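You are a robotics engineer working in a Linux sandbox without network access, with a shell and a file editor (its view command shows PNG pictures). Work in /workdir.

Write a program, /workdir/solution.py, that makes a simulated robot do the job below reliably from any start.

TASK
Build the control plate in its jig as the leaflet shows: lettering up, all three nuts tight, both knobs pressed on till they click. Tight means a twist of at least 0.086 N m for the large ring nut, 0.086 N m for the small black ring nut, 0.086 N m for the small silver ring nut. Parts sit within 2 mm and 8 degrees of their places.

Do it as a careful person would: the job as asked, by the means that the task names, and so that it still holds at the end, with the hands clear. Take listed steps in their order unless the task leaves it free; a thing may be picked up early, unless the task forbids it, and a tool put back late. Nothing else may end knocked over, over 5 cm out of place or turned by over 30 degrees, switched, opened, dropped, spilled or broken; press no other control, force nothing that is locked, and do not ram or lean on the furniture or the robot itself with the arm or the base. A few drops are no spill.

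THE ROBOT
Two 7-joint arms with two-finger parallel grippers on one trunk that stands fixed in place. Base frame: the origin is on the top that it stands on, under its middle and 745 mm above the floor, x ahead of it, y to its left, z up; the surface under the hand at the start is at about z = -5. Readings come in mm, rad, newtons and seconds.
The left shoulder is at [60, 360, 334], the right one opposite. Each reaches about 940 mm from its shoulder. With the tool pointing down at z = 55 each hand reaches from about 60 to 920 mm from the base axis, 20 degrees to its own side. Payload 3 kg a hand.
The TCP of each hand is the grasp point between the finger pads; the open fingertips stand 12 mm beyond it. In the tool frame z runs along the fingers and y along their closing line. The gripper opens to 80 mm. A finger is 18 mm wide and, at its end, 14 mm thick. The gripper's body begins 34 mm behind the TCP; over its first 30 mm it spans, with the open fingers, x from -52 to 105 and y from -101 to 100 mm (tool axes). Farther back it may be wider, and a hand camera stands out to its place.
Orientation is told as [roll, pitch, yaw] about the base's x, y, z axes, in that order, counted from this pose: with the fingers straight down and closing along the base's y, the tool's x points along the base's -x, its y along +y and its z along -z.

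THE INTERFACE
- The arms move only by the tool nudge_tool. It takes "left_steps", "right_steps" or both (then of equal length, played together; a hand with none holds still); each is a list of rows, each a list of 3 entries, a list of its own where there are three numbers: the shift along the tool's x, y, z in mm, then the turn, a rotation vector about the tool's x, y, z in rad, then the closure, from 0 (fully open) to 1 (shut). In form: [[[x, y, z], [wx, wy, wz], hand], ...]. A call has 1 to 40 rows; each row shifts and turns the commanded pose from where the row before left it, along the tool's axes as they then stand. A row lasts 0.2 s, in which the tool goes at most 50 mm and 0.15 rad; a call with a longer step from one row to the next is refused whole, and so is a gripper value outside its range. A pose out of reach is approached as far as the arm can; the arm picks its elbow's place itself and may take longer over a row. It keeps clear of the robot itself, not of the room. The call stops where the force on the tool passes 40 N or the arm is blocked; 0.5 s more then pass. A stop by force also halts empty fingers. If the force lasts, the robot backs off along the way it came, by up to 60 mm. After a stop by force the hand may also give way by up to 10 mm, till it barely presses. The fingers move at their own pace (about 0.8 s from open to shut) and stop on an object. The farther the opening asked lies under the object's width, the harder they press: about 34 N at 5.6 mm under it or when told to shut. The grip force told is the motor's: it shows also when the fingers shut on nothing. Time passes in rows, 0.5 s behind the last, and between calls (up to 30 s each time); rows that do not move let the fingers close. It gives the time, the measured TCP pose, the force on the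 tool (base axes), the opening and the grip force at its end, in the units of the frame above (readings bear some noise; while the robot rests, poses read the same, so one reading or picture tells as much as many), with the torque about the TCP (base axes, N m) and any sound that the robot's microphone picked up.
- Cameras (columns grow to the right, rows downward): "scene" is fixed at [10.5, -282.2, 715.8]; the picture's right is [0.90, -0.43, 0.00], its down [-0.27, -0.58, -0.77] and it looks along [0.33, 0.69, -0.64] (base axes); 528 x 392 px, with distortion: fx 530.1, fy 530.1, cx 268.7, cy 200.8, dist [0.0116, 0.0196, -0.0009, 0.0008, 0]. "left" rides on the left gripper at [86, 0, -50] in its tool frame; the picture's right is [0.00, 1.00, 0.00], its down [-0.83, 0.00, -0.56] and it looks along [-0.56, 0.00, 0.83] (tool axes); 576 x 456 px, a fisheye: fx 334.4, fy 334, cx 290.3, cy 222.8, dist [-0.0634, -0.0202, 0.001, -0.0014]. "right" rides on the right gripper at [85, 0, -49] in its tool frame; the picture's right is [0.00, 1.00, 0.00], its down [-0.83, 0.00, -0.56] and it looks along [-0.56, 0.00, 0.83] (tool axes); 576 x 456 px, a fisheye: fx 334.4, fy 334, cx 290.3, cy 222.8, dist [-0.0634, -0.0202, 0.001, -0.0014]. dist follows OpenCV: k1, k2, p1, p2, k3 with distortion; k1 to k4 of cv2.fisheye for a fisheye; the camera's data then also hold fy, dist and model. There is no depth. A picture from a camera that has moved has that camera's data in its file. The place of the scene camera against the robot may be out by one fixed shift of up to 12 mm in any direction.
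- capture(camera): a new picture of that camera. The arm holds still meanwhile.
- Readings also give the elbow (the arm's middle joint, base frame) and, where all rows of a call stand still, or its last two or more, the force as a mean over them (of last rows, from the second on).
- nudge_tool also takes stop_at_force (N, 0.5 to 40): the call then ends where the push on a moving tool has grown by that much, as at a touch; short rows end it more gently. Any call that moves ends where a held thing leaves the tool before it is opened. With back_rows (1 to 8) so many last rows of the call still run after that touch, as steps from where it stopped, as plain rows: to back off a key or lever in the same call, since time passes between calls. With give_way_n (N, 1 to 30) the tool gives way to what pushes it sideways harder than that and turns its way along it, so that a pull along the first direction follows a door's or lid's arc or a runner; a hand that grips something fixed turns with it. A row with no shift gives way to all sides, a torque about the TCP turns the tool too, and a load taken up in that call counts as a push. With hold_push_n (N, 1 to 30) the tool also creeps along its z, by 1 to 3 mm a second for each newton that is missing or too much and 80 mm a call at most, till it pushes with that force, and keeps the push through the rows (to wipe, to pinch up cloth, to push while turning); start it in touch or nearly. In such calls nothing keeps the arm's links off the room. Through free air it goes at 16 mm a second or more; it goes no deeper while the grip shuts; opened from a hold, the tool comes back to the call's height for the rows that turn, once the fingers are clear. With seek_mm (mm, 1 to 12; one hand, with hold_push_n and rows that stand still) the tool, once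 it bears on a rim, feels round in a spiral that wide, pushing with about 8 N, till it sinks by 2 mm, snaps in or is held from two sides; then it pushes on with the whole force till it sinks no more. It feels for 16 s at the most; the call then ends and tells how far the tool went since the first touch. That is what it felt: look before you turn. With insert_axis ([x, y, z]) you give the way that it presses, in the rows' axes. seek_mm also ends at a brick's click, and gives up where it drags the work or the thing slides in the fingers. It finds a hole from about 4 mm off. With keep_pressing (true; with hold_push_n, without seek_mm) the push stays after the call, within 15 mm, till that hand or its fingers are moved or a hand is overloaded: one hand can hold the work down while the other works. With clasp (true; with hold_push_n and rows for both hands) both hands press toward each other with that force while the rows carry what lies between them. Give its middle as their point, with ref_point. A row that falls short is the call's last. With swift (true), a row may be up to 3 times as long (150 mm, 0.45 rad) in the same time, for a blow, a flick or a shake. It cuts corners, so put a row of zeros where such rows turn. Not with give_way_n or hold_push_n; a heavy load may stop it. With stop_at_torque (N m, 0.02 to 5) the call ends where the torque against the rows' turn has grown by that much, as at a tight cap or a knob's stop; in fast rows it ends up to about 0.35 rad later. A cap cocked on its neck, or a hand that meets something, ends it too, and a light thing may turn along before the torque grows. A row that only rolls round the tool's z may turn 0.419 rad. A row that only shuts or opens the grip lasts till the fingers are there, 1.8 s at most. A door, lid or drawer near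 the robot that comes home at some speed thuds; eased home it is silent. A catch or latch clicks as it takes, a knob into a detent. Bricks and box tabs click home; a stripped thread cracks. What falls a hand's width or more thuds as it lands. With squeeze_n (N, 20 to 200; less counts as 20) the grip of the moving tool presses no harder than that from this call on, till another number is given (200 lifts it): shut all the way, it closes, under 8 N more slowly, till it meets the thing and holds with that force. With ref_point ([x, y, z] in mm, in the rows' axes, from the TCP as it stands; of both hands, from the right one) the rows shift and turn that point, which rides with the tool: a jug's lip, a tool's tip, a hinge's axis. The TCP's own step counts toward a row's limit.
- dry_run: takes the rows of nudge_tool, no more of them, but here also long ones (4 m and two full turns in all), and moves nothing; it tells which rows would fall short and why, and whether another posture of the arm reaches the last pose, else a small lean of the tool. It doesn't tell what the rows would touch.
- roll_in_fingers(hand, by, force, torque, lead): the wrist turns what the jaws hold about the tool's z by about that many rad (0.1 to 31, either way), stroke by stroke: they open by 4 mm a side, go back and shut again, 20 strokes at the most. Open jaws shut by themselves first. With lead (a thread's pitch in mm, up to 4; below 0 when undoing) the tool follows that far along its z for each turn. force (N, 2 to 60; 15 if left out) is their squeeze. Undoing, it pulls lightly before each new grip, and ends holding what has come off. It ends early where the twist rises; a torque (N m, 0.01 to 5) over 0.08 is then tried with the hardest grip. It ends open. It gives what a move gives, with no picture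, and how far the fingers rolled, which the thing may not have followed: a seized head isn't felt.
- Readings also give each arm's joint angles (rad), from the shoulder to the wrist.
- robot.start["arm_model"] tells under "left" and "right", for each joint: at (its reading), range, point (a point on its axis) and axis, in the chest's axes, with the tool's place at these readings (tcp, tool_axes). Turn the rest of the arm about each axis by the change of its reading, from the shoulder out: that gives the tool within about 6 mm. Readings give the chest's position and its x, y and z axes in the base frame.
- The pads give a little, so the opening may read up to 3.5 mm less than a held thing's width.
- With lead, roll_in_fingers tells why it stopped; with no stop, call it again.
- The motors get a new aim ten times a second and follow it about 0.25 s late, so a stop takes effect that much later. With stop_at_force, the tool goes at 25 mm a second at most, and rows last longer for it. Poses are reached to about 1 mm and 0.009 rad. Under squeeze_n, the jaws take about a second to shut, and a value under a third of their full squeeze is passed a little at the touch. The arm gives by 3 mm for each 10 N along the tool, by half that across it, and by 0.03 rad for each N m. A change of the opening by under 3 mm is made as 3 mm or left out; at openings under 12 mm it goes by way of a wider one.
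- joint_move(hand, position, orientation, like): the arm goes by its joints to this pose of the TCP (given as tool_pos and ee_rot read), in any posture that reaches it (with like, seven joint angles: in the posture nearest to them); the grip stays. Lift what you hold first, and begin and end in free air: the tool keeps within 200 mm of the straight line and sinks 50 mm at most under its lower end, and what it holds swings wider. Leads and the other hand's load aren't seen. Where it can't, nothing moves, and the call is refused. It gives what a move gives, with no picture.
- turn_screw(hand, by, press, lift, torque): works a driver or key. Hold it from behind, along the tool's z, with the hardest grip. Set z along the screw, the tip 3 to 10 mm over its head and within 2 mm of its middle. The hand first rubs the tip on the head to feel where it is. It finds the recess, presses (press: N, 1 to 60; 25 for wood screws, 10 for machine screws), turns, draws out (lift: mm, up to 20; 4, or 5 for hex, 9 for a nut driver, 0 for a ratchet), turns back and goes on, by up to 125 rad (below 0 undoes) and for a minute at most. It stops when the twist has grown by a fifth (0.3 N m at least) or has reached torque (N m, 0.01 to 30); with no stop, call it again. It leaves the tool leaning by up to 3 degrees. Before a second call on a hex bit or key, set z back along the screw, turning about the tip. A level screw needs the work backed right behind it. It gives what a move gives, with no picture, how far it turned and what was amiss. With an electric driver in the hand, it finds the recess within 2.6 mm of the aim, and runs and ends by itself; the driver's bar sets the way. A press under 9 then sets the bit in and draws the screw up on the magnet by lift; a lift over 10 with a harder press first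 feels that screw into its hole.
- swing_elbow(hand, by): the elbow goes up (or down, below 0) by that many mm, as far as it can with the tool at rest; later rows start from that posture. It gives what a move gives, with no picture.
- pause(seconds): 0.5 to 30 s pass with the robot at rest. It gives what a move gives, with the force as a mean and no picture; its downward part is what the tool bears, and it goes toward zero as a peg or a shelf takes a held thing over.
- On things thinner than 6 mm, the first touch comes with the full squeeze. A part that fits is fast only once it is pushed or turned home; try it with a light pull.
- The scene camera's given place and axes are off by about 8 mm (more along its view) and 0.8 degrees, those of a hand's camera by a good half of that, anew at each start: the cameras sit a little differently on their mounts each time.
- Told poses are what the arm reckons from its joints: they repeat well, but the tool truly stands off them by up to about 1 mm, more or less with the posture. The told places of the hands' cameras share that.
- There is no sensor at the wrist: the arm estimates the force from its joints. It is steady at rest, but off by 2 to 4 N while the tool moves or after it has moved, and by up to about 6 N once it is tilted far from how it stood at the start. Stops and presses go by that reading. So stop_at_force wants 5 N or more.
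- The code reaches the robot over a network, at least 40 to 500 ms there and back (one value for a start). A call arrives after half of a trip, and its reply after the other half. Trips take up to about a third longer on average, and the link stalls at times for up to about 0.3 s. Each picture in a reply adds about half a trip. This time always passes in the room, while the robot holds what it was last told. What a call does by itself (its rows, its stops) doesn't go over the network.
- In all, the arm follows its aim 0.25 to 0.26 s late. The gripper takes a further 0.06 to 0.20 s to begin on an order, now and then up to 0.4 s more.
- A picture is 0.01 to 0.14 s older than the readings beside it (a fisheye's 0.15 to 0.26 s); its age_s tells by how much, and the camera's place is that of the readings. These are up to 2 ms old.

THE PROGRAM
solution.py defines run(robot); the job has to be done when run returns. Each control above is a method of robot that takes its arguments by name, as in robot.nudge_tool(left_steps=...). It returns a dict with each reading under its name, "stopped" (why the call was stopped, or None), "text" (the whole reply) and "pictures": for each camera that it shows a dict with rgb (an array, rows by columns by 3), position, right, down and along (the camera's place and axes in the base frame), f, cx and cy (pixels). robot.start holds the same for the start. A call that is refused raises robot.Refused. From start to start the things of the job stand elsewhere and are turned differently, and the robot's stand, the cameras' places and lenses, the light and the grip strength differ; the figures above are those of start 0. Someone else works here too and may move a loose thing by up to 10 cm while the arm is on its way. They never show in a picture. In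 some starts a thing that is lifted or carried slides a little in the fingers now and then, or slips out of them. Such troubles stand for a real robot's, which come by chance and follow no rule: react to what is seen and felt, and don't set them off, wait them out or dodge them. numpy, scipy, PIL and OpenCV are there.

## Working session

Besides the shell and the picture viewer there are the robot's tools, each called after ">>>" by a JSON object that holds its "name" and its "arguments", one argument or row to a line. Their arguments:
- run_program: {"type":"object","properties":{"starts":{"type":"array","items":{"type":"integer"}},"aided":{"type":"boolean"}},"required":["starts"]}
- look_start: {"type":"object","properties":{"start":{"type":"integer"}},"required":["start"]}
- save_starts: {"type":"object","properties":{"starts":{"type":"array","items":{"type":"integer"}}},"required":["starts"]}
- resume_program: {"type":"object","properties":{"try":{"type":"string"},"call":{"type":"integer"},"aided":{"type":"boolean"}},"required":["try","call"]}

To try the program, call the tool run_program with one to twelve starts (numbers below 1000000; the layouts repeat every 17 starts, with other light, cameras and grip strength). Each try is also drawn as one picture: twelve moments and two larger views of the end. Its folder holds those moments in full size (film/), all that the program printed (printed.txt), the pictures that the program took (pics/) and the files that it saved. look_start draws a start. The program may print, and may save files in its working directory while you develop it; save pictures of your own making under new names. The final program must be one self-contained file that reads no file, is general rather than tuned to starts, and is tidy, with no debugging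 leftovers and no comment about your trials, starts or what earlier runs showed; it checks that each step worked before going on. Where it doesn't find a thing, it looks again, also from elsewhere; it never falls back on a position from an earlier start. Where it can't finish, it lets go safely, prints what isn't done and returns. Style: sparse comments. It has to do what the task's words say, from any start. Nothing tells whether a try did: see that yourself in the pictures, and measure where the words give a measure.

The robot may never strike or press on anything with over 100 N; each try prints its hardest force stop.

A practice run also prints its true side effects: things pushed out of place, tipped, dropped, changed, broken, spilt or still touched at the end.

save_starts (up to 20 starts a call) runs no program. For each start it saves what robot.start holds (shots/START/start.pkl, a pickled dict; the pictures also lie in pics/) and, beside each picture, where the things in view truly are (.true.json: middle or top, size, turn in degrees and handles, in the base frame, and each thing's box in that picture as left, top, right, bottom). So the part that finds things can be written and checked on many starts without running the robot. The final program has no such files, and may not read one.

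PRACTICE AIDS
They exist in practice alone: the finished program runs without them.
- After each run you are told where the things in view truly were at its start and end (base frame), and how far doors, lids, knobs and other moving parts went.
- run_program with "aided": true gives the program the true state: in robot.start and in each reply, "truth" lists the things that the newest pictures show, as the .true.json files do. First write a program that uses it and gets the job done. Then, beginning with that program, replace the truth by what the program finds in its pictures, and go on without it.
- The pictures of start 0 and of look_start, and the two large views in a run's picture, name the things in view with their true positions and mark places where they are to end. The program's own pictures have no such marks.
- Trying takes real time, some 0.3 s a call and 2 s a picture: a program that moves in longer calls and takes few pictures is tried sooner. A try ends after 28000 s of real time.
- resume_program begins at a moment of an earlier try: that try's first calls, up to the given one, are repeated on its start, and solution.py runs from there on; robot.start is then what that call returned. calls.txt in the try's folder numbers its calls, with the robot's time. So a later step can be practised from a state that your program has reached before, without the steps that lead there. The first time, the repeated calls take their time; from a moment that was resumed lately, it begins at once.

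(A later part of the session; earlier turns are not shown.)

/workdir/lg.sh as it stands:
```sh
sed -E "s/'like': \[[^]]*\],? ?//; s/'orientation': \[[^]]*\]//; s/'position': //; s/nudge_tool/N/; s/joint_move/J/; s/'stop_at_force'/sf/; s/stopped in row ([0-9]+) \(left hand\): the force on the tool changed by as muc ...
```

```bash
cd /workdir && ls && wc -l src/*.py dev/*.py && sh lg.sh 023_start12 | cut -c1-330
```

```text
__pycache__
b.sh
d.sh
dev
lg.sh
pics
runs
shots
solution.py
src
start0
tmp
   262 src/p1.py
   183 src/p2.py
   163 src/p3.py
   174 src/p4.py
   167 src/p5.py
   101 src/p6.py
   315 src/p7.py
    72 dev/ba.py
    53 dev/base.py
    40 dev/cam.py
    98 dev/dbg.py
    16 dev/e1.py
    16 dev/e10.py
    31 dev/e2.py
    16 dev/e3.py
    26 dev/e4.py
    30 dev/e5.py
    21 dev/e6.py
    26 dev/e7.py
    23 dev/e8.py
     7 dev/e9.py
    33 dev/kin.py
    63 dev/kin2.py
    12 dev/mont.py
    53 dev/off.py
    36 dev/pf.py
    20 dev/ref.py
    83 dev/spy.py
    15 dev/tper.py
    24 dev/tplan.py
     8 dev/tru.py
     5 dev/v1.py
     5 dev/v2.py
    10 dev/v3.py
     7 dev/v4.py
    13 dev/v5.py
     8 dev/v6.py
    17 dev/v7.py
     7 dev/v8.py
  2259 total
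2 N {'r': (15,[52.2,-391.7,-173.3],[0.0,0.0,0.0],0)} ->t 4.8 p [446.2,502.0,352.4] [0.0,0.0,0.0] F [-0.2,-0.3,0.6] T 0.05 w 80.1 0.1 q [-0.36,-0.43,0.01,2.46,0.0,1.11,-0.36]
3 J {[400.0,330.0,340.0],} ->t 6.6 p [399.9,329.7,339.9] [0.003,0.597,0.002] F [0.1,1.4,0.9] T 0.2 w 80.1 0.1 q [-0.2,-0.25,0.25,2.28,0.07,1.7,0.01]
5 N {'squeeze_n': 200,'l': (2,[0,0,0],[0,0,0],0.5)} ->t 13.1 p [399.9,330.1,339.9] [0.002,0.597,0.0] F [0.0,1.3,1.1] T 0.19 w 40.0 0.1 q [-0.2,-0.25,0.25,2.28,0.07,1.7,0.01]
6 J {[331.941,463.938,103.662],} ->t 15.0 p [331.9,464.0,104.0] [0.0,0.602,1.049] F [2.6,0.5,-0.5] T -0.02 w 40.0 0.1 q [-0.59,0.04,0.08,2.71,0.36,0.96,0.24]
8 N {sf: 15,'l': (1,[-1.7,-0.0,2.5],[-0.0,-0.001,0.001],0.5)} ->t 16.1 p [332.2,464.2,100.5] [0.0,0.599,1.045] F [1.0,2.2,0.6] T -0.04 w 40.0 0.1 q [-0.59,0.05,0.08,2.71,0.36,0.94,0.24]
10 N {'squeeze_n': 200,'l': (2,[0,0,0],[0,0,0],0.82)} ->t 18.3 p [332.1,464.1,100.6] [0.0,0.599,1.045] F [0.9,2.1,0.5] T -0.05 w 14.1 0.0 q [-0.59,0.05,0.08,2.71,0.36,0.94,0.24]
11 J {[339.056,379.154,103.035],} ->t 20.3 p [339.0,379.3,103.3] [-0.002,0.351,-0.531] F [-0.1,0.8,0.8] T 0.13 w 14.1 0.0 q [-0.06,-0.11,0.05,2.89,-0.27,0.68,-0.3]
13 N {sf: 15,'l': (1,[-0.9,-0.0,2.4],[0.0,-0.0,-0.003],0.82)} ->t 21.4 p [339.1,379.0,100.5] [-0.004,0.352,-0.525] F [-0.5,0.2,0.9] T 0.04 w 14.1 0.0 q [-0.06,-0.1,0.05,2.89,-0.27,0.67,-0.29]
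   ## cal [0.98 0.97 0.95 0.99 0.98] [ 4.1  1.3 -6.6] [-0.004 -0.002 -0.003]
15 N {'squeeze_n': 200,'l': (2,[0,0,0],[0,0,0],0.25)} ->t 36.0 p [339.2,379.0,100.6] [-0.004,0.351,-0.525] F [-0.6,0.0,0.9] T 0.03 w 60.5 0.0 q [-0.06,-0.1,0.05,2.89,-0.27,0.67,-0.29]
16 J {[381.317,337.953,112.456],} ->t 40.7 p [381.1,337.8,112.1] [-0.002,-0.15,-3.138] F [0.3,0.6,-0.9] T 0.15 w 60.5 0.0 q [0.2,-0.11,-0.14,2.87,-0.02,0.52,-3.06]
   ## seen blue pot c17 0.73 [394.4 338.6   7. ] yaw 89.2 tilt 0.0 TRUE [397.0,338.0,29.0] y88.0 t0 [7.0,52.0]
18 J {[414.541,312.507,126.254],} ->t 50.3 p [414.5,312.9,126.4] [0.264,-0.048,-2.592] F [0.1,1.7,-0.7] T -0.06 w 60.5 0.1 q [0.62,-0.13,-0.48,2.9,0.64,0.29,-3.06]
19 J {[311.909,279.661,112.438],} ->t 53.3 p [311.3,279.5,112.5] [-0.002,-0.15,-1.044] F [0.8,1.9,-0.7] T -0.1 w 60.5 0.2 q [1.95,-0.44,-1.47,2.8,2.16,-0.43,-2.81]
   ## seen green pot c20 0.78 [306.6 290.5   7.4] yaw 3.1 tilt 0.0 TRUE [307.0,287.0,29.0] y3.0 t0 [7.0,52.0]
   ## PLAN toggle switch cost 2.2 w 13.0 [ 1. -0. 28.] (252 652 35 y89 l-10) (300 459 45 y89 l-10) True [-52.   0.  10.]
21 N {'squeeze_n': 200,'l': (2,[0,0,0],[0,0,0],0.68)} ->t 60.3 p [311.7,279.7,112.5] [-0.002,-0.15,-1.046] F [0.7,1.9,-0.6] T -0.1 w 26.4 0.0 q [1.95,-0.44,-1.47,2.8,2.16,-0.43,-2.81]
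22 J {[252.332,644.563,100.648],} ->t 64.6 p [252.4,644.4,100.7] [0.0,-0.175,1.557] F [0.1,-0.7,-1.1] T -0.04 w 26.4 0.1 q [0.91,0.87,-1.44,2.83,1.52,0.7,-0.33]
24 N {sf: 15,'l': (6,[3.7,0.0,21.3],[-0.0,0.0,-0.0],0.68)} ->t 66.7 p [252.6,644.5,79.2] [0.0,-0.176,1.555] F [0.1,0.8,1.9] T 0.0 w 26.4 0.1 q [0.83,0.88,-1.33,2.81,1.61,0.68,-0.38]
   ## seen toggle switch c25 0.8 [253.1 652.9   7.1] yaw -90.4 tilt 0.0 TRUE [253.0,654.0,33.0] y-91.0 t0 [7.0,60.0]
27 N {sf: 7,'l': (38,[0.5,-0.6,44.7],[-0.001,0.001,-0.007],0.68)} ->t 75.7 p [252.4,652.1,34.1] [0.0,-0.176,1.564] F [-0.1,1.4,0.4] T 0.14 w 26.4 0.1 q [0.66,0.96,-1.13,2.72,1.79,0.68,-0.48]
28 N {'squeeze_n': 25,'l': (2,[0,0,0],[0,0,0],1.0)} ->t 77.4 p [252.4,652.0,34.1] [0.0,-0.176,1.564] F [-0.2,1.5,0.6] T 0.15 w 12.3 20.3 q [0.66,0.96,-1.13,2.72,1.79,0.68,-0.48]
30 N {sf: 15,'l': (4,[-2.4,-0.0,-13.8],[0.0,0.0,0.0],1.0)} ->t 79.2 p [252.8,652.0,48.1] [0.0,-0.174,1.564] F [-0.2,0.4,-2.1] T -0.3 w 12.3 20.6 q [0.7,0.93,-1.19,2.74,1.74,0.68,-0.46]
32 N {sf: 15,'l': (13,[47.5,-12.2,-8.4],[0.0,-0.0,0.002],1.0)} ->t 83.0 p [263.8,603.4,47.5] [0.0,-0.176,1.564] F [1.0,1.5,-0.8] T 0.08 w 12.3 20.7 q [0.88,0.86,-1.18,2.82,1.76,0.62,-0.35]
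34 N {sf: 15,'l': (14,[43.6,-12.5,-29.4],[0.0,0.0,0.002],1.0)} ->t 86.8 p [276.0,555.9,68.5] [0.0,-0.176,1.564] F [-0.7,2.8,-1.7] T 0.1 w 12.3 20.6 q [1.16,0.75,-1.29,2.92,1.64,0.54,-0.12]
36 N {sf: 15,'l': (13,[47.6,-12.4,-8.8],[0.0,-0.0,0.003],1.0)} ->t 90.3 p [287.6,507.0,69.6] [0.0,-0.176,1.555] F [-1.5,1.7,-1.2] T 0.02 w 12.3 21.0 q [1.39,0.68,-1.3,2.98,1.61,0.48,0.09]
38 N {sf: 15,'l': (13,[47.4,-12.6,-8.3],[-0.0,-0.0,-0.0],1.0)} ->t 93.8 p [300.2,458.9,69.6] [0.002,-0.176,1.555] F [0.2,2.8,0.0] T 0.07 w 12.3 20.5 q [1.6,0.64,-1.32,3.0,1.54,0.45,0.33]
40 N {sf: 15,'l': (3,[1.6,0.1,9.0],[0.0,0.0,-0.001],1.0)} ->t 95.4 p [300.4,459.1,60.1] [0.0,-0.176,1.555] F [-1.3,1.2,1.3] T -0.03 w 12.3 20.2 q [1.53,0.66,-1.24,2.98,1.61,0.45,0.28]
   ## in hand toggle switch [-0.7,-0.1,-0.9,0.0,0.0,0.2] [0.7,0.51,0.39,0.43] TRUE [300.0,461.0,58.0] y-91.0 t0 [31.0,84.0]
   ## jig [0.3,0.1,-0.5,-0.0,0.0,-0.1] 0.88
43 N {sf: 15,'l': (1,[0.1,-0.1,1.5],[-0.0,0.0,0.004],1.0)} ->t 97.2 p [300.6,459.0,59.2] [0.0,-0.176,1.555] F [-0.7,1.4,1.0] T -0.01 w 12.3 20.1 q [1.52,0.66,-1.23,2.98,1.62,0.45,0.28]
45 N {sf: 6,'l': (15,[3.0,0.2,16.9],[-0.0,0.0,0.001],1.0)} ->t 101.0 p [300.5,459.0,45.5] [0.0,-0.176,1.555] F [-0.1,-0.5,1.8] T 0.08 w 12.3 20.9 q [1.44,0.7,-1.13,2.94,1.71,0.47,0.21] TOUCH 14
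   ## put toggle switch [0.0,0.4,0.8,0.1,0.0,0.1]
46 N {'squeeze_n': 200,'l': (2,[0,0,0],[0,0,0],0.68)} ->t 102.8 p [300.5,459.0,45.5] [0.0,-0.176,1.555] F [0.0,-0.4,1.6] T 0.08 w 26.4 0.0 q [1.44,0.7,-1.13,2.94,1.71,0.47,0.21]
48 N {sf: 15,'l': (12,[-0.0,-0.0,-44.6],[-0.0,-0.0,0.0],0.68)} ->t 107.8 p [300.1,451.4,89.9] [-0.002,-0.176,1.555] F [0.2,0.2,-2.1] T -0.04 w 26.4 0.0 q [-0.52,0.17,0.55,2.76,2.3,-0.36,-0.76]
   ## seen toggle switch c49 0.59 [300.8 459.6  17.5] yaw -89.1 tilt 0.1 TRUE [301.0,461.0,43.0] y-91.0 t0 [17.0,70.0]
   ## BUILT toggle switch TRUE [301.0,461.0,43.0] y-91.0 t0 [17.0,70.0]
   ## PLAN blue pot cost 3.0 w 17.6 [ 0.  0. 28.] (394 339 35 y-1 l0) (299 408 45 y179 l0) True [ 0.  0. 10.]
51 N {sf: 15,'l': (3,[-1.9,-0.0,-10.9],[0.0,0.0,0.0],0.68)} ->t 116.5 p [300.4,451.7,100.6] [0.0,-0.176,1.557] F [-0.5,0.0,-1.1] T 0.04 w 26.4 0.1 q [-0.59,0.14,0.59,2.74,2.4,-0.38,-0.9]
52 N {'squeeze_n': 200,'l': (2,[0,0,0],[0,0,0],0.62)} ->t 117.8 p [300.4,451.6,100.2] [0.0,-0.176,1.555] F [-0.6,0.4,-1.4] T -0.02 w 30.4 0.1 q [-0.59,0.14,0.59,2.74,2.4,-0.38,-0.89]
53 J {[558.566,269.812,471.551],} ->t 123.0 p [559.1,269.8,471.6] [1.241,0.646,-2.03] F [-0.7,0.4,-2.5] T -0.11 w 30.4 0.1 q [0.14,-0.38,-0.08,2.74,-0.34,-0.55,-2.03]
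54 J {[394.425,338.639,99.274],} ->t 127.1 p [394.4,338.6,99.4] [0.0,0.002,-0.016] F [0.9,-0.7,-1.3] T -0.1 w 30.4 0.1 q [0.48,0.34,-0.51,2.38,-2.79,-0.5,-3.47]
56 N {sf: 15,'l': (8,[-0.0,0.0,28.2],[0.0,-0.001,-0.001],0.62)} ->t 129.7 p [394.5,338.2,71.7] [0.0,0.002,-0.014] F [0.8,1.6,1.3] T 0.0 w 30.4 0.0 q [0.41,0.4,-0.44,2.37,-2.73,-0.44,-3.54]
   ## seen blue pot c57 0.8 [394.7 338.2   7.4] yaw 88.4 tilt 0.1 TRUE [397.0,338.0,29.0] y88.0 t0 [7.0,52.0]
59 N {sf: 7,'l': (31,[-0.3,-0.2,36.0],[0.0,0.0,0.014],0.62)} ->t 137.3 p [394.7,338.4,34.4] [0.0,0.002,-0.022] F [-0.1,-0.4,0.6] T -0.01 w 30.4 0.0 q [0.3,0.49,-0.34,2.36,-2.67,-0.36,-3.62]
60 N {'squeeze_n': 25,'l': (2,[0,0,0],[0,0,0],1.0)} ->t 138.8 p [394.7,338.4,34.4] [0.0,0.001,-0.031] F [-0.4,-0.1,1.0] T -0.01 w 17.2 24.2 q [0.3,0.49,-0.34,2.36,-2.67,-0.35,-3.62]
62 N {sf: 15,'l': (4,[0.0,-0.0,-14.0],[0.0,0.0,0.0],1.0)} ->t 140.5 p [394.7,338.6,47.6] [0.0,0.001,-0.031] F [0.3,1.0,-2.5] T -0.17 w 17.2 23.8 q [0.33,0.46,-0.37,2.36,-2.7,-0.38,-3.59]
64 N {sf: 15,'l': (5,[12.4,12.4,0.0],[0.0,0.0,-0.473],1.0)} ->t 142.9 p [380.5,349.0,48.7] [0.0,0.002,0.445] F [2.1,-0.3,-1.2] T 0.15 w 17.2 23.3 q [0.39,0.44,-0.48,2.43,-2.56,-0.37,-3.3]
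66 N {sf: 15,'l': (5,[5.3,15.5,0.2],[0.0,-0.0,-0.441],1.0)} ->t 144.8 p [366.6,358.6,47.8] [0.0,0.0,0.881] F [0.8,-0.9,-0.9] T 0.08 w 17.2 24.0 q [0.42,0.43,-0.58,2.5,-2.44,-0.36,-3.05]
68 N {sf: 15,'l': (7,[-2.2,16.1,-21.2],[-0.0,0.001,-0.444],1.0)} ->t 147.2 p [353.8,368.0,69.2] [-0.002,0.002,1.33] F [-0.3,-0.1,-1.9] T -0.1 w 17.2 24.0 q [0.61,0.39,-0.82,2.57,-2.36,-0.41,-2.73]
70 N {sf: 15,'l': (5,[-9.6,14.8,-0.0],[-0.001,-0.001,-0.472],1.0)} ->t 149.2 p [339.4,378.0,69.3] [-0.002,0.002,1.8] F [1.9,-0.1,-1.0] T 0.02 w 17.2 23.5 q [0.67,0.38,-0.94,2.64,-2.26,-0.4,-2.42]
72 N {sf: 15,'l': (5,[-14.3,8.3,-0.0],[-0.001,-0.001,-0.442],1.0)} ->t 151.1 p [325.9,388.5,68.7] [-0.002,0.0,2.241] F [1.1,-0.2,-0.2] T 0.0 w 17.2 23.3 q [0.74,0.4,-1.08,2.71,-2.12,-0.42,-2.18]
74 N {sf: 15,'l': (5,[-16.2,1.6,-0.2],[-0.001,0.0,-0.442],1.0)} ->t 153.1 p [312.6,398.0,69.1] [0.0,0.0,2.681] F [2.1,0.6,-0.2] T -0.01 w 17.2 24.3 q [0.76,0.4,-1.15,2.77,-2.06,-0.42,-1.87]
76 N {sf: 15,'l': (5,[-15.4,-5.6,-0.1],[-0.0,0.0,-0.443],1.0)} ->t 155.0 p [298.7,408.0,68.7] [0.0,0.0,3.126] F [0.9,-1.3,-1.1] T 0.01 w 17.2 23.4 q [0.75,0.39,-1.21,2.82,-2.01,-0.4,-1.55]
78 N {sf: 15,'l': (3,[0.2,0.1,8.8],[-0.0,-0.0,0.0],1.0)} ->t 156.6 p [299.3,407.8,60.3] [0.0,0.0,3.124] F [-0.1,0.2,0.3] T 0.06 w 17.2 23.3 q [0.66,0.38,-1.13,2.83,-1.95,-0.37,-1.62]
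   ## in hand blue pot [-0.3,-0.0,0.3,0.0,-0.0,-0.0] [0.84,0.85,0.85,0.69] TRUE [296.0,408.0,56.0] y-91.0 t0 [33.0,78.0]
   ## jig [-0.3,0.6,-0.4,0.0,0.0,-0.3] 0.91
81 N {sf: 15,'l': (1,[0.3,-0.3,2.7],[0.0,-0.001,0.004],1.0)} ->t 158.5 p [299.4,407.6,57.8] [0.0,0.0,3.124] F [-0.1,0.2,1.2] T -0.05 w 17.2 23.2 q [0.64,0.38,-1.1,2.83,-1.92,-0.36,-1.65]
83 N {sf: 6,'l': (15,[0.1,-0.2,17.1],[-0.0,-0.0,0.001],1.0)} ->t 162.4 p [299.4,407.9,44.3] [0.0,0.0,3.124] F [-0.2,0.6,0.0] T 0.14 w 17.2 24.0 q [0.48,0.36,-0.96,2.86,-1.78,-0.3,-1.82] TOUCH 15
   ## put blue pot [0.1,-0.2,0.7,0.0,0.0,0.2]
84 N {'squeeze_n': 200,'l': (2,[0,0,0],[0,0,0],0.62)} ->t 163.7 p [299.5,407.9,44.2] [0.0,0.002,3.124] F [-0.1,0.7,0.3] T 0.14 w 31.0 0.0 q [0.48,0.36,-0.96,2.86,-1.78,-0.3,-1.82]
86 N {sf: 15,'l': (10,[0.0,0.0,-36.2],[0.0,0.0,0.0],0.62)} ->t 166.7 p [299.5,407.6,80.1] [0.0,0.002,3.124] F [-0.6,-0.9,-1.3] T -0.11 w 31.0 0.0 q [0.82,0.37,-1.26,2.79,-2.14,-0.42,-1.4]
   ## seen blue pot c87 0.78 [299.5 407.8  17.2] yaw -91.3 tilt 0.4 TRUE [296.0,408.0,39.0] y-91.0 t0 [17.0,62.0]
   ## BUILT blue pot TRUE [296.0,408.0,39.0] y-91.0 t0 [17.0,62.0]
   ## PLAN green pot cost 3.0 w 17.6 [ 0.  0. 28.] (307 291 35 y-87 l0) (299 356 45 y179 l0) True [52.  0. 10.]
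89 N {sf: 15,'l': (5,[0.0,-0.0,-19.0],[0.0,0.0,0.0],0.62)} ->t 179.5 p [299.7,408.2,99.6] [0.0,0.002,3.124] F [-1.7,-0.1,-1.9] T -0.02 w 31.0 0.1 q [0.99,0.37,-1.42,2.77,-2.24,-0.48,-1.29]
90 J {[306.565,290.518,99.276],} ->t 183.5 p [306.6,290.7,99.2] [0.0,0.004,-1.522] F [1.0,2.1,-0.2] T -0.11 w 31.0 0.0 q [1.34,0.33,-1.27,2.7,-2.37,-0.45,0.99]
92 N {sf: 15,'l': (7,[-0.1,-0.0,27.7],[0.0,-0.002,-0.002],0.62)} ->t 185.9 p [306.4,290.4,71.5] [0.0,0.003,-1.515] F [0.5,0.7,0.9] T 0.03 w 31.0 0.1 q [1.11,0.35,-1.06,2.73,-2.21,-0.38,0.81]
   ## seen green pot c93 0.76 [306.5 290.6   7.6] yaw 2.9 tilt 0.1 TRUE [307.0,287.0,29.0] y3.0 t0 [7.0,52.0]
95 N {sf: 7,'l': (30,[0.1,0.0,36.0],[-0.0,-0.0,0.004],0.62)} ->t 193.2 p [306.6,290.3,35.6] [0.0,0.003,-1.513] F [1.0,0.3,0.6] T -0.01 w 31.0 0.0 q [0.72,0.36,-0.71,2.78,-1.94,-0.24,0.48]
96 N {'squeeze_n': 25,'l': (2,[0,0,0],[0,0,0],1.0)} ->t 195.0 p [306.7,290.3,35.6] [0.0,0.004,-1.524] F [0.5,-0.3,0.5] T 0.03 w 17.2 23.1 q [0.72,0.36,-0.71,2.78,-1.94,-0.24,0.47]
98 N {sf: 15,'l': (4,[0.0,0.0,-14.0],[0.0,0.0,0.0],1.0)} ->t 196.7 p [306.3,290.0,49.8] [0.0,0.004,-1.524] F [-0.9,1.2,-1.7] T -0.14 w 17.2 23.4 q [0.9,0.36,-0.87,2.75,-2.06,-0.31,0.62]
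100 N {sf: 15,'l': (4,[0.0,0.0,-14.0],[0.0,0.0,0.0],1.0)} ->t 198.7 p [306.8,290.5,63.3] [0.0,0.004,-1.524] F [-0.6,0.9,-1.5] T -0.05 w 17.2 23.6 q [1.04,0.36,-1.0,2.74,-2.15,-0.36,0.73]
102 N {sf: 15,'l': (5,[15.8,-4.0,-0.1],[-0.001,-0.0,0.408],1.0)} ->t 200.7 p [304.4,307.0,63.8] [0.0,0.0,-1.923] F [0.6,-1.0,-1.7] T -0.05 w 17.2 23.5 q [0.88,0.31,-0.89,2.73,-2.27,-0.32,0.39]
104 N {sf: 15,'l': (5,[12.9,-9.8,0.1],[-0.001,0.001,0.412],1.0)} ->t 202.6 p [301.9,323.0,63.1] [0.002,0.002,-2.335] F [0.7,0.9,-1.0] T -0.11 w 17.2 23.0 q [0.71,0.28,-0.77,2.73,-2.4,-0.28,0.04]
106 N {sf: 15,'l': (5,[8.2,-14.2,-0.2],[-0.0,0.0,0.411],1.0)} ->t 204.6 p [300.7,339.2,62.8] [0.002,0.005,-2.745] F [0.3,-0.4,-1.4] T -0.15 w 17.2 24.0 q [0.54,0.26,-0.64,2.72,-2.52,-0.26,-0.3]
108 N {sf: 15,'l': (5,[1.6,-16.4,-0.4],[-0.001,-0.001,0.411],1.0)} ->t 206.5 p [298.4,355.9,63.4] [-0.002,0.0,3.126] F [-0.2,-1.1,-1.4] T 0.0 w 17.2 23.0 q [0.39,0.24,-0.52,2.7,-2.65,-0.26,-0.61]
110 N {sf: 15,'l': (1,[-0.1,0.1,2.3],[-0.001,0.001,0.0],1.0)} ->t 207.7 p [298.6,356.1,61.1] [0.002,0.007,3.117] F [-0.6,0.5,0.1] T 0.07 w 17.2 22.9 q [0.35,0.24,-0.49,2.71,-2.63,-0.24,-0.65]
   ## in hand green pot [-0.3,-0.0,0.2,0.0,-0.1,-0.0] [0.77,0.81,0.69,0.62] TRUE [295.0,356.0,55.0] y-91.0 t0 [33.0,77.0]
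   ## jig [-0.4,0.4,-0.3,-0.0,-0.0,-0.2] 0.89
113 N {sf: 15,'l': (1,[-0.2,-0.2,2.4],[0.001,-0.003,0.001],1.0)} ->t 209.5 p [297.5,356.2,59.0] [0.002,0.007,3.117] F [-0.6,-0.7,0.3] T 0.05 w 17.2 23.4 q [0.33,0.25,-0.48,2.71,-2.62,-0.23,-0.67]
115 N {sf: 6,'l': (15,[0.2,0.0,17.1],[0.001,-0.002,-0.002],1.0)} ->t 213.4 p [298.1,356.5,45.7] [-0.002,0.0,3.119] F [-0.5,0.5,0.3] T 0.15 w 17.2 23.6 q [0.24,0.29,-0.39,2.7,-2.57,-0.2,-0.72] TOUCH 15
   ## put green pot [-0.4,-0.1,0.9,-0.1,0.1,-0.1]
116 N {'squeeze_n': 200,'l': (2,[0,0,0],[0,0,0],0.62)} ->t 214.8 p [298.1,356.5,45.6] [-0.004,0.0,3.119] F [-0.6,0.7,-0.1] T 0.15 w 31.0 0.1 q [0.24,0.29,-0.39,2.7,-2.57,-0.2,-0.72]
118 N {sf: 15,'l': (10,[-0.0,0.0,-36.2],[0.0,-0.0,0.0],0.62)} ->t 217.7 p [298.4,356.2,81.4] [-0.002,0.0,3.119] F [-1.5,0.3,-2.4] T -0.02 w 31.0 0.0 q [0.62,0.21,-0.74,2.7,-2.68,-0.31,-0.57]
   ## seen green pot c119 0.74 [298.8 356.5  17.4] yaw -91.8 tilt 0.4 TRUE [295.0,357.0,39.0] y-91.0 t0 [17.0,62.0]
   ## BUILT green pot TRUE [295.0,357.0,39.0] y-91.0 t0 [17.0,62.0]
   ## PLAN plate cost 1.3 w 35.8 [0. 0. 7.] (352 606 21 y89 l-0) (299 408 49 y89 l-0) True [ 0.  0. 35.]
121 N {sf: 15,'l': (5,[-0.0,-0.0,-17.7],[0.0,0.0,0.0],0.62)} ->t 224.1 p [298.1,356.7,98.8] [-0.002,0.0,3.119] F [-1.2,0.4,-2.9] T -0.08 w 31.0 0.1 q [0.88,0.18,-0.99,2.71,-2.73,-0.37,-0.52]
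122 N {'squeeze_n': 200,'l': (2,[0,0,0],[0,0,0],0.39)} ->t 225.5 p [298.1,356.7,98.6] [-0.002,0.0,3.119] F [-1.2,0.3,-2.7] T -0.08 w 49.1 0.0 q [0.88,0.18,-0.99,2.71,-2.73,-0.37,-0.52]
123 J {[443.393,504.402,128.083],} ->t 229.0 p [443.3,504.2,127.6] [0.382,0.086,-1.126] F [-1.9,-0.3,-1.6] T 0.03 w 49.1 0.1 q [0.63,0.13,-1.18,2.71,-1.48,-0.07,-0.18]
124 J {[352.334,606.026,99.268],} ->t 232.9 p [352.3,606.4,99.2] [0.0,-0.003,1.559] F [-0.6,1.0,-0.4] T -0.08 w 49.1 0.1 q [0.74,0.27,-1.29,2.74,0.7,0.41,0.36]
126 N {sf: 15,'l': (15,[0.2,-0.0,58.0],[0.0,0.001,0.001],0.39)} ->t 236.8 p [352.1,606.3,40.4] [0.0,-0.003,1.557] F [-0.2,-0.3,-0.2] T 0.01 w 49.1 0.0 q [0.31,0.44,-0.78,2.65,1.08,0.35,0.08]
   ## seen plate c127 0.88 [352.4 605.8  14.1] yaw -90.8 tilt 0.1 TRUE [352.0,606.0,15.0] y-91.0 t0 [14.0,16.0]
129 N {sf: 7,'l': (17,[0.3,-0.2,19.8],[-0.0,0.003,0.001],0.39)} ->t 241.5 p [353.1,605.9,20.3] [0.0,-0.003,1.557] F [0.0,0.7,0.9] T -0.01 w 49.1 0.1 q [0.23,0.5,-0.69,2.61,1.2,0.33,-0.01]
130 N {'squeeze_n': 25,'l': (2,[0,0,0],[0,0,0],1.0)} ->t 243.2 p [353.1,606.1,20.3] [0.005,0.003,1.557] F [0.1,0.2,0.2] T 0.05 w 35.2 24.6 q [0.24,0.51,-0.7,2.61,1.18,0.34,0.0]
132 N {sf: 15,'l': (4,[0.0,0.0,-14.0],[0.0,0.0,0.0],1.0)} ->t 245.0 p [352.3,605.6,34.1] [0.005,0.005,1.557] F [0.1,-0.4,-2.7] T -0.03 w 35.2 24.6 q [0.28,0.46,-0.76,2.64,1.1,0.35,0.06]
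134 N {sf: 15,'l': (2,[0.0,0.0,-7.0],[0.0,0.0,0.0],1.0)} ->t 246.6 p [352.4,606.1,41.7] [0.005,0.005,1.559] F [-0.9,0.6,-2.2] T -0.02 w 35.2 24.7 q [0.32,0.44,-0.79,2.65,1.05,0.36,0.1]
136 N {sf: 15,'l': (11,[42.0,-12.8,0.2],[0.0,-0.001,0.0],1.0)} ->t 249.8 p [364.6,563.9,41.3] [0.005,0.003,1.557] F [0.4,1.3,-1.4] T -0.18 w 35.2 24.4 q [0.41,0.4,-0.77,2.7,1.06,0.31,0.2]
138 N {sf: 15,'l': (17,[43.8,5.2,-48.9],[0.0,-0.0,-0.0],1.0)} ->t 254.2 p [359.1,519.6,90.7] [0.002,-0.003,1.558] F [0.5,1.2,-3.1] T -0.05 w 35.2 24.0 q [1.17,0.18,-1.49,2.88,0.62,0.3,0.64]
140 N {sf: 15,'l': (11,[39.6,16.3,-6.8],[-0.001,0.002,-0.0],1.0)} ->t 257.3 p [342.0,480.2,97.6] [0.005,0.003,1.559] F [1.5,2.0,-2.1] T 0.16 w 35.2 24.2 q [1.63,0.29,-1.79,2.95,0.85,0.38,0.58]
142 N {sf: 15,'l': (11,[36.8,20.2,0.3],[-0.0,-0.001,0.0],1.0)} ->t 260.5 p [321.9,444.5,97.8] [0.005,0.003,1.559] F [0.0,1.3,-2.4] T -0.03 w 35.2 24.8 q [1.88,0.39,-1.87,3.02,1.02,0.44,0.57]
143 dry {'l': (4,[36.5,22.0,0.3],[-0.0,-0.001,0.0],1.0)} left hand would fall short: row 3,4 (row 3: joint 4 at its end (1 is at the shoulder); short by 7.0 mm and 0.0 rad; another posture of the arm reaches the last pose)
144 J {[378.645,458.255,118.683],} ->t 262.6 p [378.5,458.1,119.2] [-0.267,-0.063,1.505] F [-0.2,-0.4,-2.5] T 0.02 w 35.2 24.4 q [1.83,0.27,-1.8,2.92,1.5,0.21,0.07]
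   REFUSED J {[299.221,407.962,99.44],} it found no way there; nothing moved from [1.829,0.269,-1.805,2.915,1.504,0.206,0.073]
145 J {[362.367,455.003,109.462],} ->t 264.4 p [362.2,455.1,109.6] [-0.272,-0.094,1.557] F [-0.3,0.6,-1.4] T -0.05 w 35.2 24.2 q [1.84,-0.01,-1.83,2.82,1.97,-0.11,-0.43]
146 J {[299.221,407.962,99.44],} ->t 265.8 p [298.9,407.7,99.2] [0.007,0.005,1.555] F [0.2,2.6,-1.4] T 0.08 w 35.2 23.8 q [1.8,-0.34,-1.78,2.75,2.34,-0.45,-0.82]
148 N {sf: 15,'l': (4,[-0.1,-0.2,15.9],[0.001,-0.001,-0.001],1.0)} ->t 267.6 p [299.5,407.8,83.5] [0.005,0.003,1.555] F [-0.3,0.5,-0.1] T 0.02 w 35.2 24.4 q [1.94,-0.34,-1.91,2.76,2.25,-0.41,-0.72]
   ## in hand plate [0.2,0.0,-0.1,0.0,0.1,-0.1] [0.74,0.74,0.52,0.41] TRUE [299.0,408.0,79.0] y-91.0 t0 [77.0,80.0]
   ## jig [-0.1,0.6,-0.0,0.0,0.0,-0.3] 0.81
151 N {sf: 15,'l': (1,[0.0,-0.5,1.9],[0.0,0.001,0.002],1.0)} ->t 269.3 p [299.6,407.9,81.6] [0.005,0.003,1.555] F [0.6,1.0,-0.1] T 0.13 w 35.2 24.6 q [1.96,-0.34,-1.93,2.76,2.23,-0.4,-0.7]
153 N {sf: 6,'l': (31,[-0.1,-0.3,36.3],[0.0,-0.0,0.0],1.0)} ->t 276.4 p [300.1,408.1,48.2] [0.005,0.003,1.555] F [-0.9,0.1,-0.5] T 0.01 w 35.2 24.2 q [2.3,-0.35,-2.23,2.81,1.97,-0.3,-0.39] TOUCH 31
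   ## put plate [-0.3,0.3,-0.0,-0.0,-0.0,0.0]
154 N {'squeeze_n': 200,'l': (2,[0,0,0],[0,0,0],0.39)} ->t 277.7 p [300.0,408.1,48.2] [0.005,0.003,1.555] F [-1.0,0.1,-0.4] T 0.0 w 48.4 0.2 q [2.3,-0.35,-2.23,2.81,1.97,-0.3,-0.39]
156 N {sf: 15,'l': (6,[0.0,0.0,-20.0],[0.0,0.0,0.0],0.39)} ->t 279.9 p [299.8,408.1,68.3] [0.005,0.003,1.555] F [-0.2,0.4,-3.0] T -0.07 w 48.4 0.0 q [2.07,-0.36,-2.02,2.78,2.12,-0.37,-0.57]
   ## seen plate c157 0.88 [300.1 408.1  42.2] yaw -90.9 tilt 0.3 TRUE [300.0,408.0,43.0] y-91.0 t0 [42.0,44.0]
   ## BUILT plate TRUE [300.0,408.0,43.0] y-91.0 t0 [42.0,44.0]
   ## PLAN large nut cost 5.4 w 18.3 [ 0.  0. 13.] (252 268 27 y179 l0) (300 460 57 y179 l0) True [-52.   0.  37.]
159 N {sf: 15,'l': (8,[0.1,0.2,-31.2],[0.0,0.0,0.0],0.39)} ->t 284.4 p [299.9,407.8,99.4] [0.005,0.003,1.555] F [-0.2,0.0,-1.4] T -0.13 w 48.4 0.1 q [1.78,-0.36,-1.75,2.76,2.29,-0.47,-0.77]
160 N {'squeeze_n': 200,'l': (2,[0,0,0],[0,0,0],0.61)} ->t 285.8 p [300.0,407.7,99.3] [0.005,0.003,1.555] F [-0.2,0.0,-1.4] T -0.14 w 31.2 0.0 q [1.79,-0.36,-1.76,2.76,2.29,-0.47,-0.77]
161 J {[252.385,268.311,99.268],} ->t 291.5 p [252.7,268.1,99.5] [-0.003,0.0,3.124] F [0.6,2.2,1.5] T 0.01 w 31.2 0.0 q [-0.59,0.12,1.16,2.78,2.79,-0.34,0.88]
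163 N {sf: 15,'l': (14,[-0.1,-0.0,52.1],[-0.001,-0.0,-0.002],0.61)} ->t 295.2 p [252.5,268.1,47.3] [0.0,-0.004,3.133] F [0.2,0.4,0.5] T 0.05 w 31.2 0.0 q [0.17,0.23,0.55,2.84,2.28,-0.16,1.56]
   ## seen large nut c164 0.88 [251.9 268.3  13.8] yaw -90.8 tilt 0.0 TRUE [252.0,269.0,17.0] y-91.0 t0 [14.0,20.0]
166 N {sf: 7,'l': (18,[-0.5,-0.0,20.4],[0.0,0.002,0.002],0.61)} ->t 300.2 p [252.1,268.4,27.6] [0.0,-0.004,3.133] F [0.8,0.8,0.8] T -0.17 w 31.2 0.1 q [0.58,0.28,0.17,2.83,2.29,-0.06,1.58]
167 N {'squeeze_n': 25,'l': (2,[0,0,0],[0,0,0],1.0)} ->t 301.7 p [252.1,268.3,27.7] [0.002,0.0,3.13] F [0.6,0.5,-0.3] T 0.13 w 18.0 21.7 q [0.59,0.28,0.16,2.83,2.29,-0.05,1.57]
169 N {sf: 15,'l': (4,[-0.0,0.0,-14.0],[0.0,0.0,0.0],1.0)} ->t 303.4 p [252.5,268.6,41.9] [0.0,0.0,3.13] F [0.0,1.7,-2.1] T -0.01 w 18.0 22.1 q [0.32,0.23,0.42,2.85,2.24,-0.12,1.62]
171 N {sf: 15,'l': (6,[-0.0,0.0,-21.0],[0.0,0.0,0.0],1.0)} ->t 306.0 p [252.4,268.1,62.5] [0.0,0.0,3.13] F [0.6,0.3,-1.1] T -0.17 w 18.0 21.9 q [-0.12,0.21,0.81,2.83,2.38,-0.22,1.41]
173 N {sf: 15,'l': (13,[11.3,-48.1,-7.1],[-0.001,-0.0,-0.0],1.0)} ->t 309.6 p [264.7,316.0,69.0] [0.002,0.0,3.13] F [-0.4,-0.2,-1.7] T -0.15 w 18.0 22.8 q [-0.47,0.2,0.92,2.84,2.44,-0.24,1.12]
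175 N {sf: 15,'l': (14,[11.7,-49.9,-14.3],[0.0,-0.0,-0.0],1.0)} ->t 313.3 p [276.6,365.8,83.2] [0.0,0.0,3.13] F [0.2,-1.1,-0.6] T -0.14 w 18.0 22.3 q [-0.9,0.19,1.07,2.8,2.54,-0.3,0.73]
177 N {sf: 15,'l': (13,[11.4,-48.0,-14.2],[-0.001,-0.0,0.0],1.0)} ->t 316.9 p [288.8,414.5,97.7] [0.0,0.0,3.13] F [-1.5,-1.2,-1.7] T 0.11 w 18.0 21.8 q [-1.23,0.21,1.16,2.74,2.6,-0.38,0.43]
179 N {sf: 15,'l': (12,[10.9,-45.8,-0.0],[-0.001,-0.0,0.0],1.0)} ->t 320.3 p [300.1,459.9,97.2] [0.0,0.0,3.13] F [1.6,0.2,-0.5] T 0.08 w 18.0 22.1 q [-1.27,0.26,1.04,2.66,2.55,-0.41,0.29]
181 N {sf: 15,'l': (2,[-0.0,0.1,6.3],[-0.001,-0.0,-0.0],1.0)} ->t 321.6 p [299.9,460.1,91.3] [0.0,0.0,3.128] F [0.6,1.3,1.6] T 0.13 w 18.0 22.4 q [-1.23,0.27,1.0,2.66,2.52,-0.4,0.33]
   ## in hand large nut [0.2,-0.0,-0.0,-0.0,-0.0,-0.0] [0.82,0.83,0.82,0.81] TRUE [300.0,460.0,81.0] y-91.0 t0 [78.0,84.0]
   ## jig [-0.8,0.8,-0.4,0.0,-0.0,-0.4] 0.93
184 N {sf: 15,'l': (1,[1.4,-0.7,2.4],[-0.001,-0.0,0.006],1.0)} ->t 323.3 p [301.1,460.4,88.6] [0.002,0.0,3.121] F [-0.9,0.9,1.8] T -0.04 w 18.0 22.0 q [-1.2,0.28,0.99,2.66,2.5,-0.39,0.35]
186 N {sf: 6,'l': (29,[0.1,-0.1,34.2],[-0.0,-0.0,-0.001],1.0)} ->t 329.3 p [302.0,460.3,62.4] [0.0,0.0,3.121] F [0.0,0.8,1.6] T 0.05 w 18.0 22.7 q [-0.99,0.33,0.8,2.68,2.34,-0.32,0.53] TOUCH 25
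   ## put large nut [0.2,0.6,4.9,0.0,0.1,-0.1]
187 N {'hold_push_n': 4,'ref_point': [-0.345,0.005,0.0],'l': (11,[0,0,0],[0.0,0.0,2.2],1.0)} ->t 332.3 p [301.1,460.3,62.1] [0.0,0.003,0.92] F [-0.6,1.3,-0.2] T 0.01 w 18.0 21.9 q [-1.41,0.58,1.25,2.79,1.81,-0.56,-1.15]
188 roll_in_fingers {'by': 14,'force': 15,'torque': 0.12,'lead': 0.75} ->t 382.3 p [300.6,460.8,60.8] [-0.007,-0.007,-0.518] F [0.7,0.5,-1.2] T -0.06 w 28.8 0.0 q [-1.43,0.59,1.25,2.8,1.79,-0.56,-2.58] fingers rolled: 13.998 strokes: 6
189 roll_in_fingers {'by': 14,'force': 15,'torque': 0.12,'lead': 0.75} ->t 440.8 p [299.5,459.9,58.7] [-0.009,0.003,1.183] F [-0.3,-0.2,-0.9] T 0.05 w 28.6 0.1 q [-1.04,0.34,0.86,2.71,2.23,-0.32,-1.28] fingers rolled: 13.998 strokes: 6
190 roll_in_fingers {'by': 14,'force': 15,'torque': 0.12,'lead': 0.75} ->t 476.9 p [299.4,460.0,57.8] [-0.01,0.005,0.585] F [0.1,1.5,0.3] T -0.1 w 27.9 0.1 q [-1.23,0.42,1.07,2.76,2.0,-0.4,-1.64] fingers rolled: 7.889 strokes: 5 stopped: the twist at the wrist rose to the torque asked for
191 N {'squeeze_n': 200,'l': (2,[0,0,0],[0,0,0],0.61)} ->t 478.0 p [299.4,460.0,57.8] [-0.01,0.005,0.585] F [0.0,1.5,0.2] T -0.1 w 31.0 0.1 q [-1.23,0.42,1.07,2.76,2.0,-0.39,-1.64]
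193 N {sf: 15,'l': (6,[-0.0,-0.0,-20.0],[0.0,0.0,0.0],0.61)} ->t 480.1 p [299.6,460.2,77.6] [-0.01,0.005,0.585] F [-1.1,0.3,-1.8] T -0.2 w 31.0 0.0 q [-1.39,0.43,1.22,2.74,2.11,-0.46,-1.78]
   ## seen large nut c194 0.61 [300.1 460.   44.5] yaw 123.4 tilt 0.7 TRUE [300.0,460.0,47.0] y-99.0 t0 [44.0,50.0]
   ## BUILT large nut TRUE [300.0,460.0,47.0] y-99.0 t0 [44.0,50.0]
   ## PLAN black nut cost 5.4 w 14.3 [ 0.  0. 13.] (252 216 27 y-91 l0) (299 408 57 y-91 l0) True [ 0.  0. 37.]
196 N {sf: 15,'l': (6,[0.1,-0.2,-21.9],[0.0,0.0,0.0],0.61)} ->t 484.2 p [299.6,460.4,99.5] [-0.01,0.005,0.585] F [0.4,1.5,-1.1] T -0.09 w 31.0 0.1 q [-1.54,0.41,1.36,2.72,2.24,-0.51,-1.92]
197 N {'squeeze_n': 200,'l': (2,[0,0,0],[0,0,0],0.66)} ->t 485.4 p [299.6,460.4,99.4] [-0.01,0.005,0.585] F [0.5,1.4,-1.2] T -0.09 w 27.1 0.0 q [-1.54,0.41,1.36,2.72,2.24,-0.51,-1.92]
198 J {[282.21,-18.171,215.481],} ->t 489.4 p [281.9,-18.4,215.4] [0.293,-0.731,-1.161] F [-0.4,1.0,-1.2] T -0.06 w 27.1 0.0 q [-0.04,-0.09,1.39,2.9,0.76,-0.52,-0.48]
199 J {[251.701,216.316,99.268],} ->t 494.7 p [251.7,216.5,99.4] [-0.004,0.0,-1.583] F [0.0,-1.0,-0.2] T -0.08 w 27.1 0.1 q [1.77,0.29,-1.34,2.75,-2.4,-0.43,1.31]
201 N {sf: 15,'l': (14,[-0.1,0.0,52.1],[-0.002,0.0,0.0],0.66)} ->t 498.4 p [251.7,216.2,47.4] [0.004,-0.002,-1.585] F [-0.5,2.4,0.5] T 0.17 w 27.1 0.1 q [1.16,0.3,-0.81,2.83,-2.0,-0.24,0.81]
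   ## NOTSEEN black nut c202 0.45 [251.3 219.9  14.4] yaw -90.8 tilt 0.0 TRUE [251.0,217.0,17.0] y-91.0 t0 [14.0,20.0]
   ## PRINT Trying again: the black nut is not where it was.
204 N {sf: 15,'l': (13,[-0.0,0.1,-52.0],[0.0,0.0,0.0],0.66)} ->t 502.7 p [251.3,216.3,99.4] [0.002,-0.004,-1.583] F [0.0,0.8,-2.8] T -0.02 w 27.1 0.1 q [1.78,0.28,-1.35,2.76,-2.4,-0.42,1.3]
205 N {'squeeze_n': 200,'l': (2,[0,0,0],[0,0,0],0.0)} ->t 504.4 p [251.4,216.3,99.3] [0.002,-0.004,-1.583] F [0.0,0.9,-2.7] T -0.02 w 80.1 0.0 q [1.78,0.28,-1.35,2.76,-2.4,-0.42,1.3]
206 J {[325.483,148.783,109.474],} ->t 506.2 p [325.7,148.9,109.1] [0.223,-0.195,-1.366] F [-1.1,1.9,-2.0] T -0.17 w 80.1 0.0 q [1.74,0.13,-1.32,2.75,-1.95,-0.16,1.08]
207 J {[288.034,195.339,166.821],} ->t 509.2 p [287.9,195.7,167.3] [-0.002,0.346,-0.525] F [1.0,0.4,-2.6] T 0.06 w 80.1 0.0 q [1.45,-0.48,-0.93,2.83,-0.4,1.02,0.41]
209 N {'squeeze_n': 200,'l': (2,[0,0,0],[0,0,0],0.25)} ->t 513.8 p [288.0,195.6,167.1] [0.0,0.351,-0.524] F [1.9,-0.3,-2.4] T 0.19 w 60.1 0.0 q [1.46,-0.48,-0.93,2.83,-0.4,1.02,0.4]
210 J {[251.59,195.203,100.478],} ->t 519.1 p [251.5,195.1,100.5] [-0.002,-0.152,-1.569] F [0.5,-0.6,0.1] T -0.16 w 60.1 0.1 q [2.37,-0.47,-1.49,2.86,2.05,-0.42,-2.81]
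212 N {sf: 15,'l': (6,[3.2,0.0,20.6],[-0.001,0.001,0.001],0.25)} ->t 521.2 p [251.7,195.2,80.3] [-0.002,-0.152,-1.569] F [-0.2,-0.1,1.2] T 0.1 w 60.1 0.0 q [2.55,-0.35,-1.67,2.86,2.04,-0.28,-2.79]
   ## seen black nut c213 0.55 [252.1 218.9  14.4] yaw -115.8 tilt 90.0 TRUE [251.0,217.0,17.0] y-91.0 t0 [14.0,20.0]
   ## PLAN black nut None
   ## PRINT Stopped: the hand cannot get at the black nut. Not fitted: black nut,silver nut,black knob,cream knob.
215 N {sf: 15,'l': (6,[-3.1,-0.0,-20.4],[0.0,0.0,0.0],0.25)} ->t 553.7 p [251.9,195.7,100.5] [-0.002,-0.152,-1.569] F [-0.7,-0.3,-2.6] T -0.07 w 60.1 0.0 q [2.37,-0.44,-1.5,2.85,2.1,-0.39,-2.87]
216 J {[374.056,62.6,200.687],} ->t 557.3 p [373.8,62.3,200.4] [-0.719,-0.183,-0.907] F [2.4,-0.6,-1.0] T -0.12 w 60.1 0.0 q [2.31,0.05,-1.79,2.5,0.92,1.07,-1.1]
217 J {[400.0,330.0,340.0],} ->t 559.4 p [400.0,330.0,339.9] [-0.003,0.597,0.0] F [1.3,-1.0,-0.1] T -0.06 w 60.1 0.0 q [2.24,0.39,-2.26,2.27,0.22,1.74,-0.18]
   ## PRINT real 578 s
```

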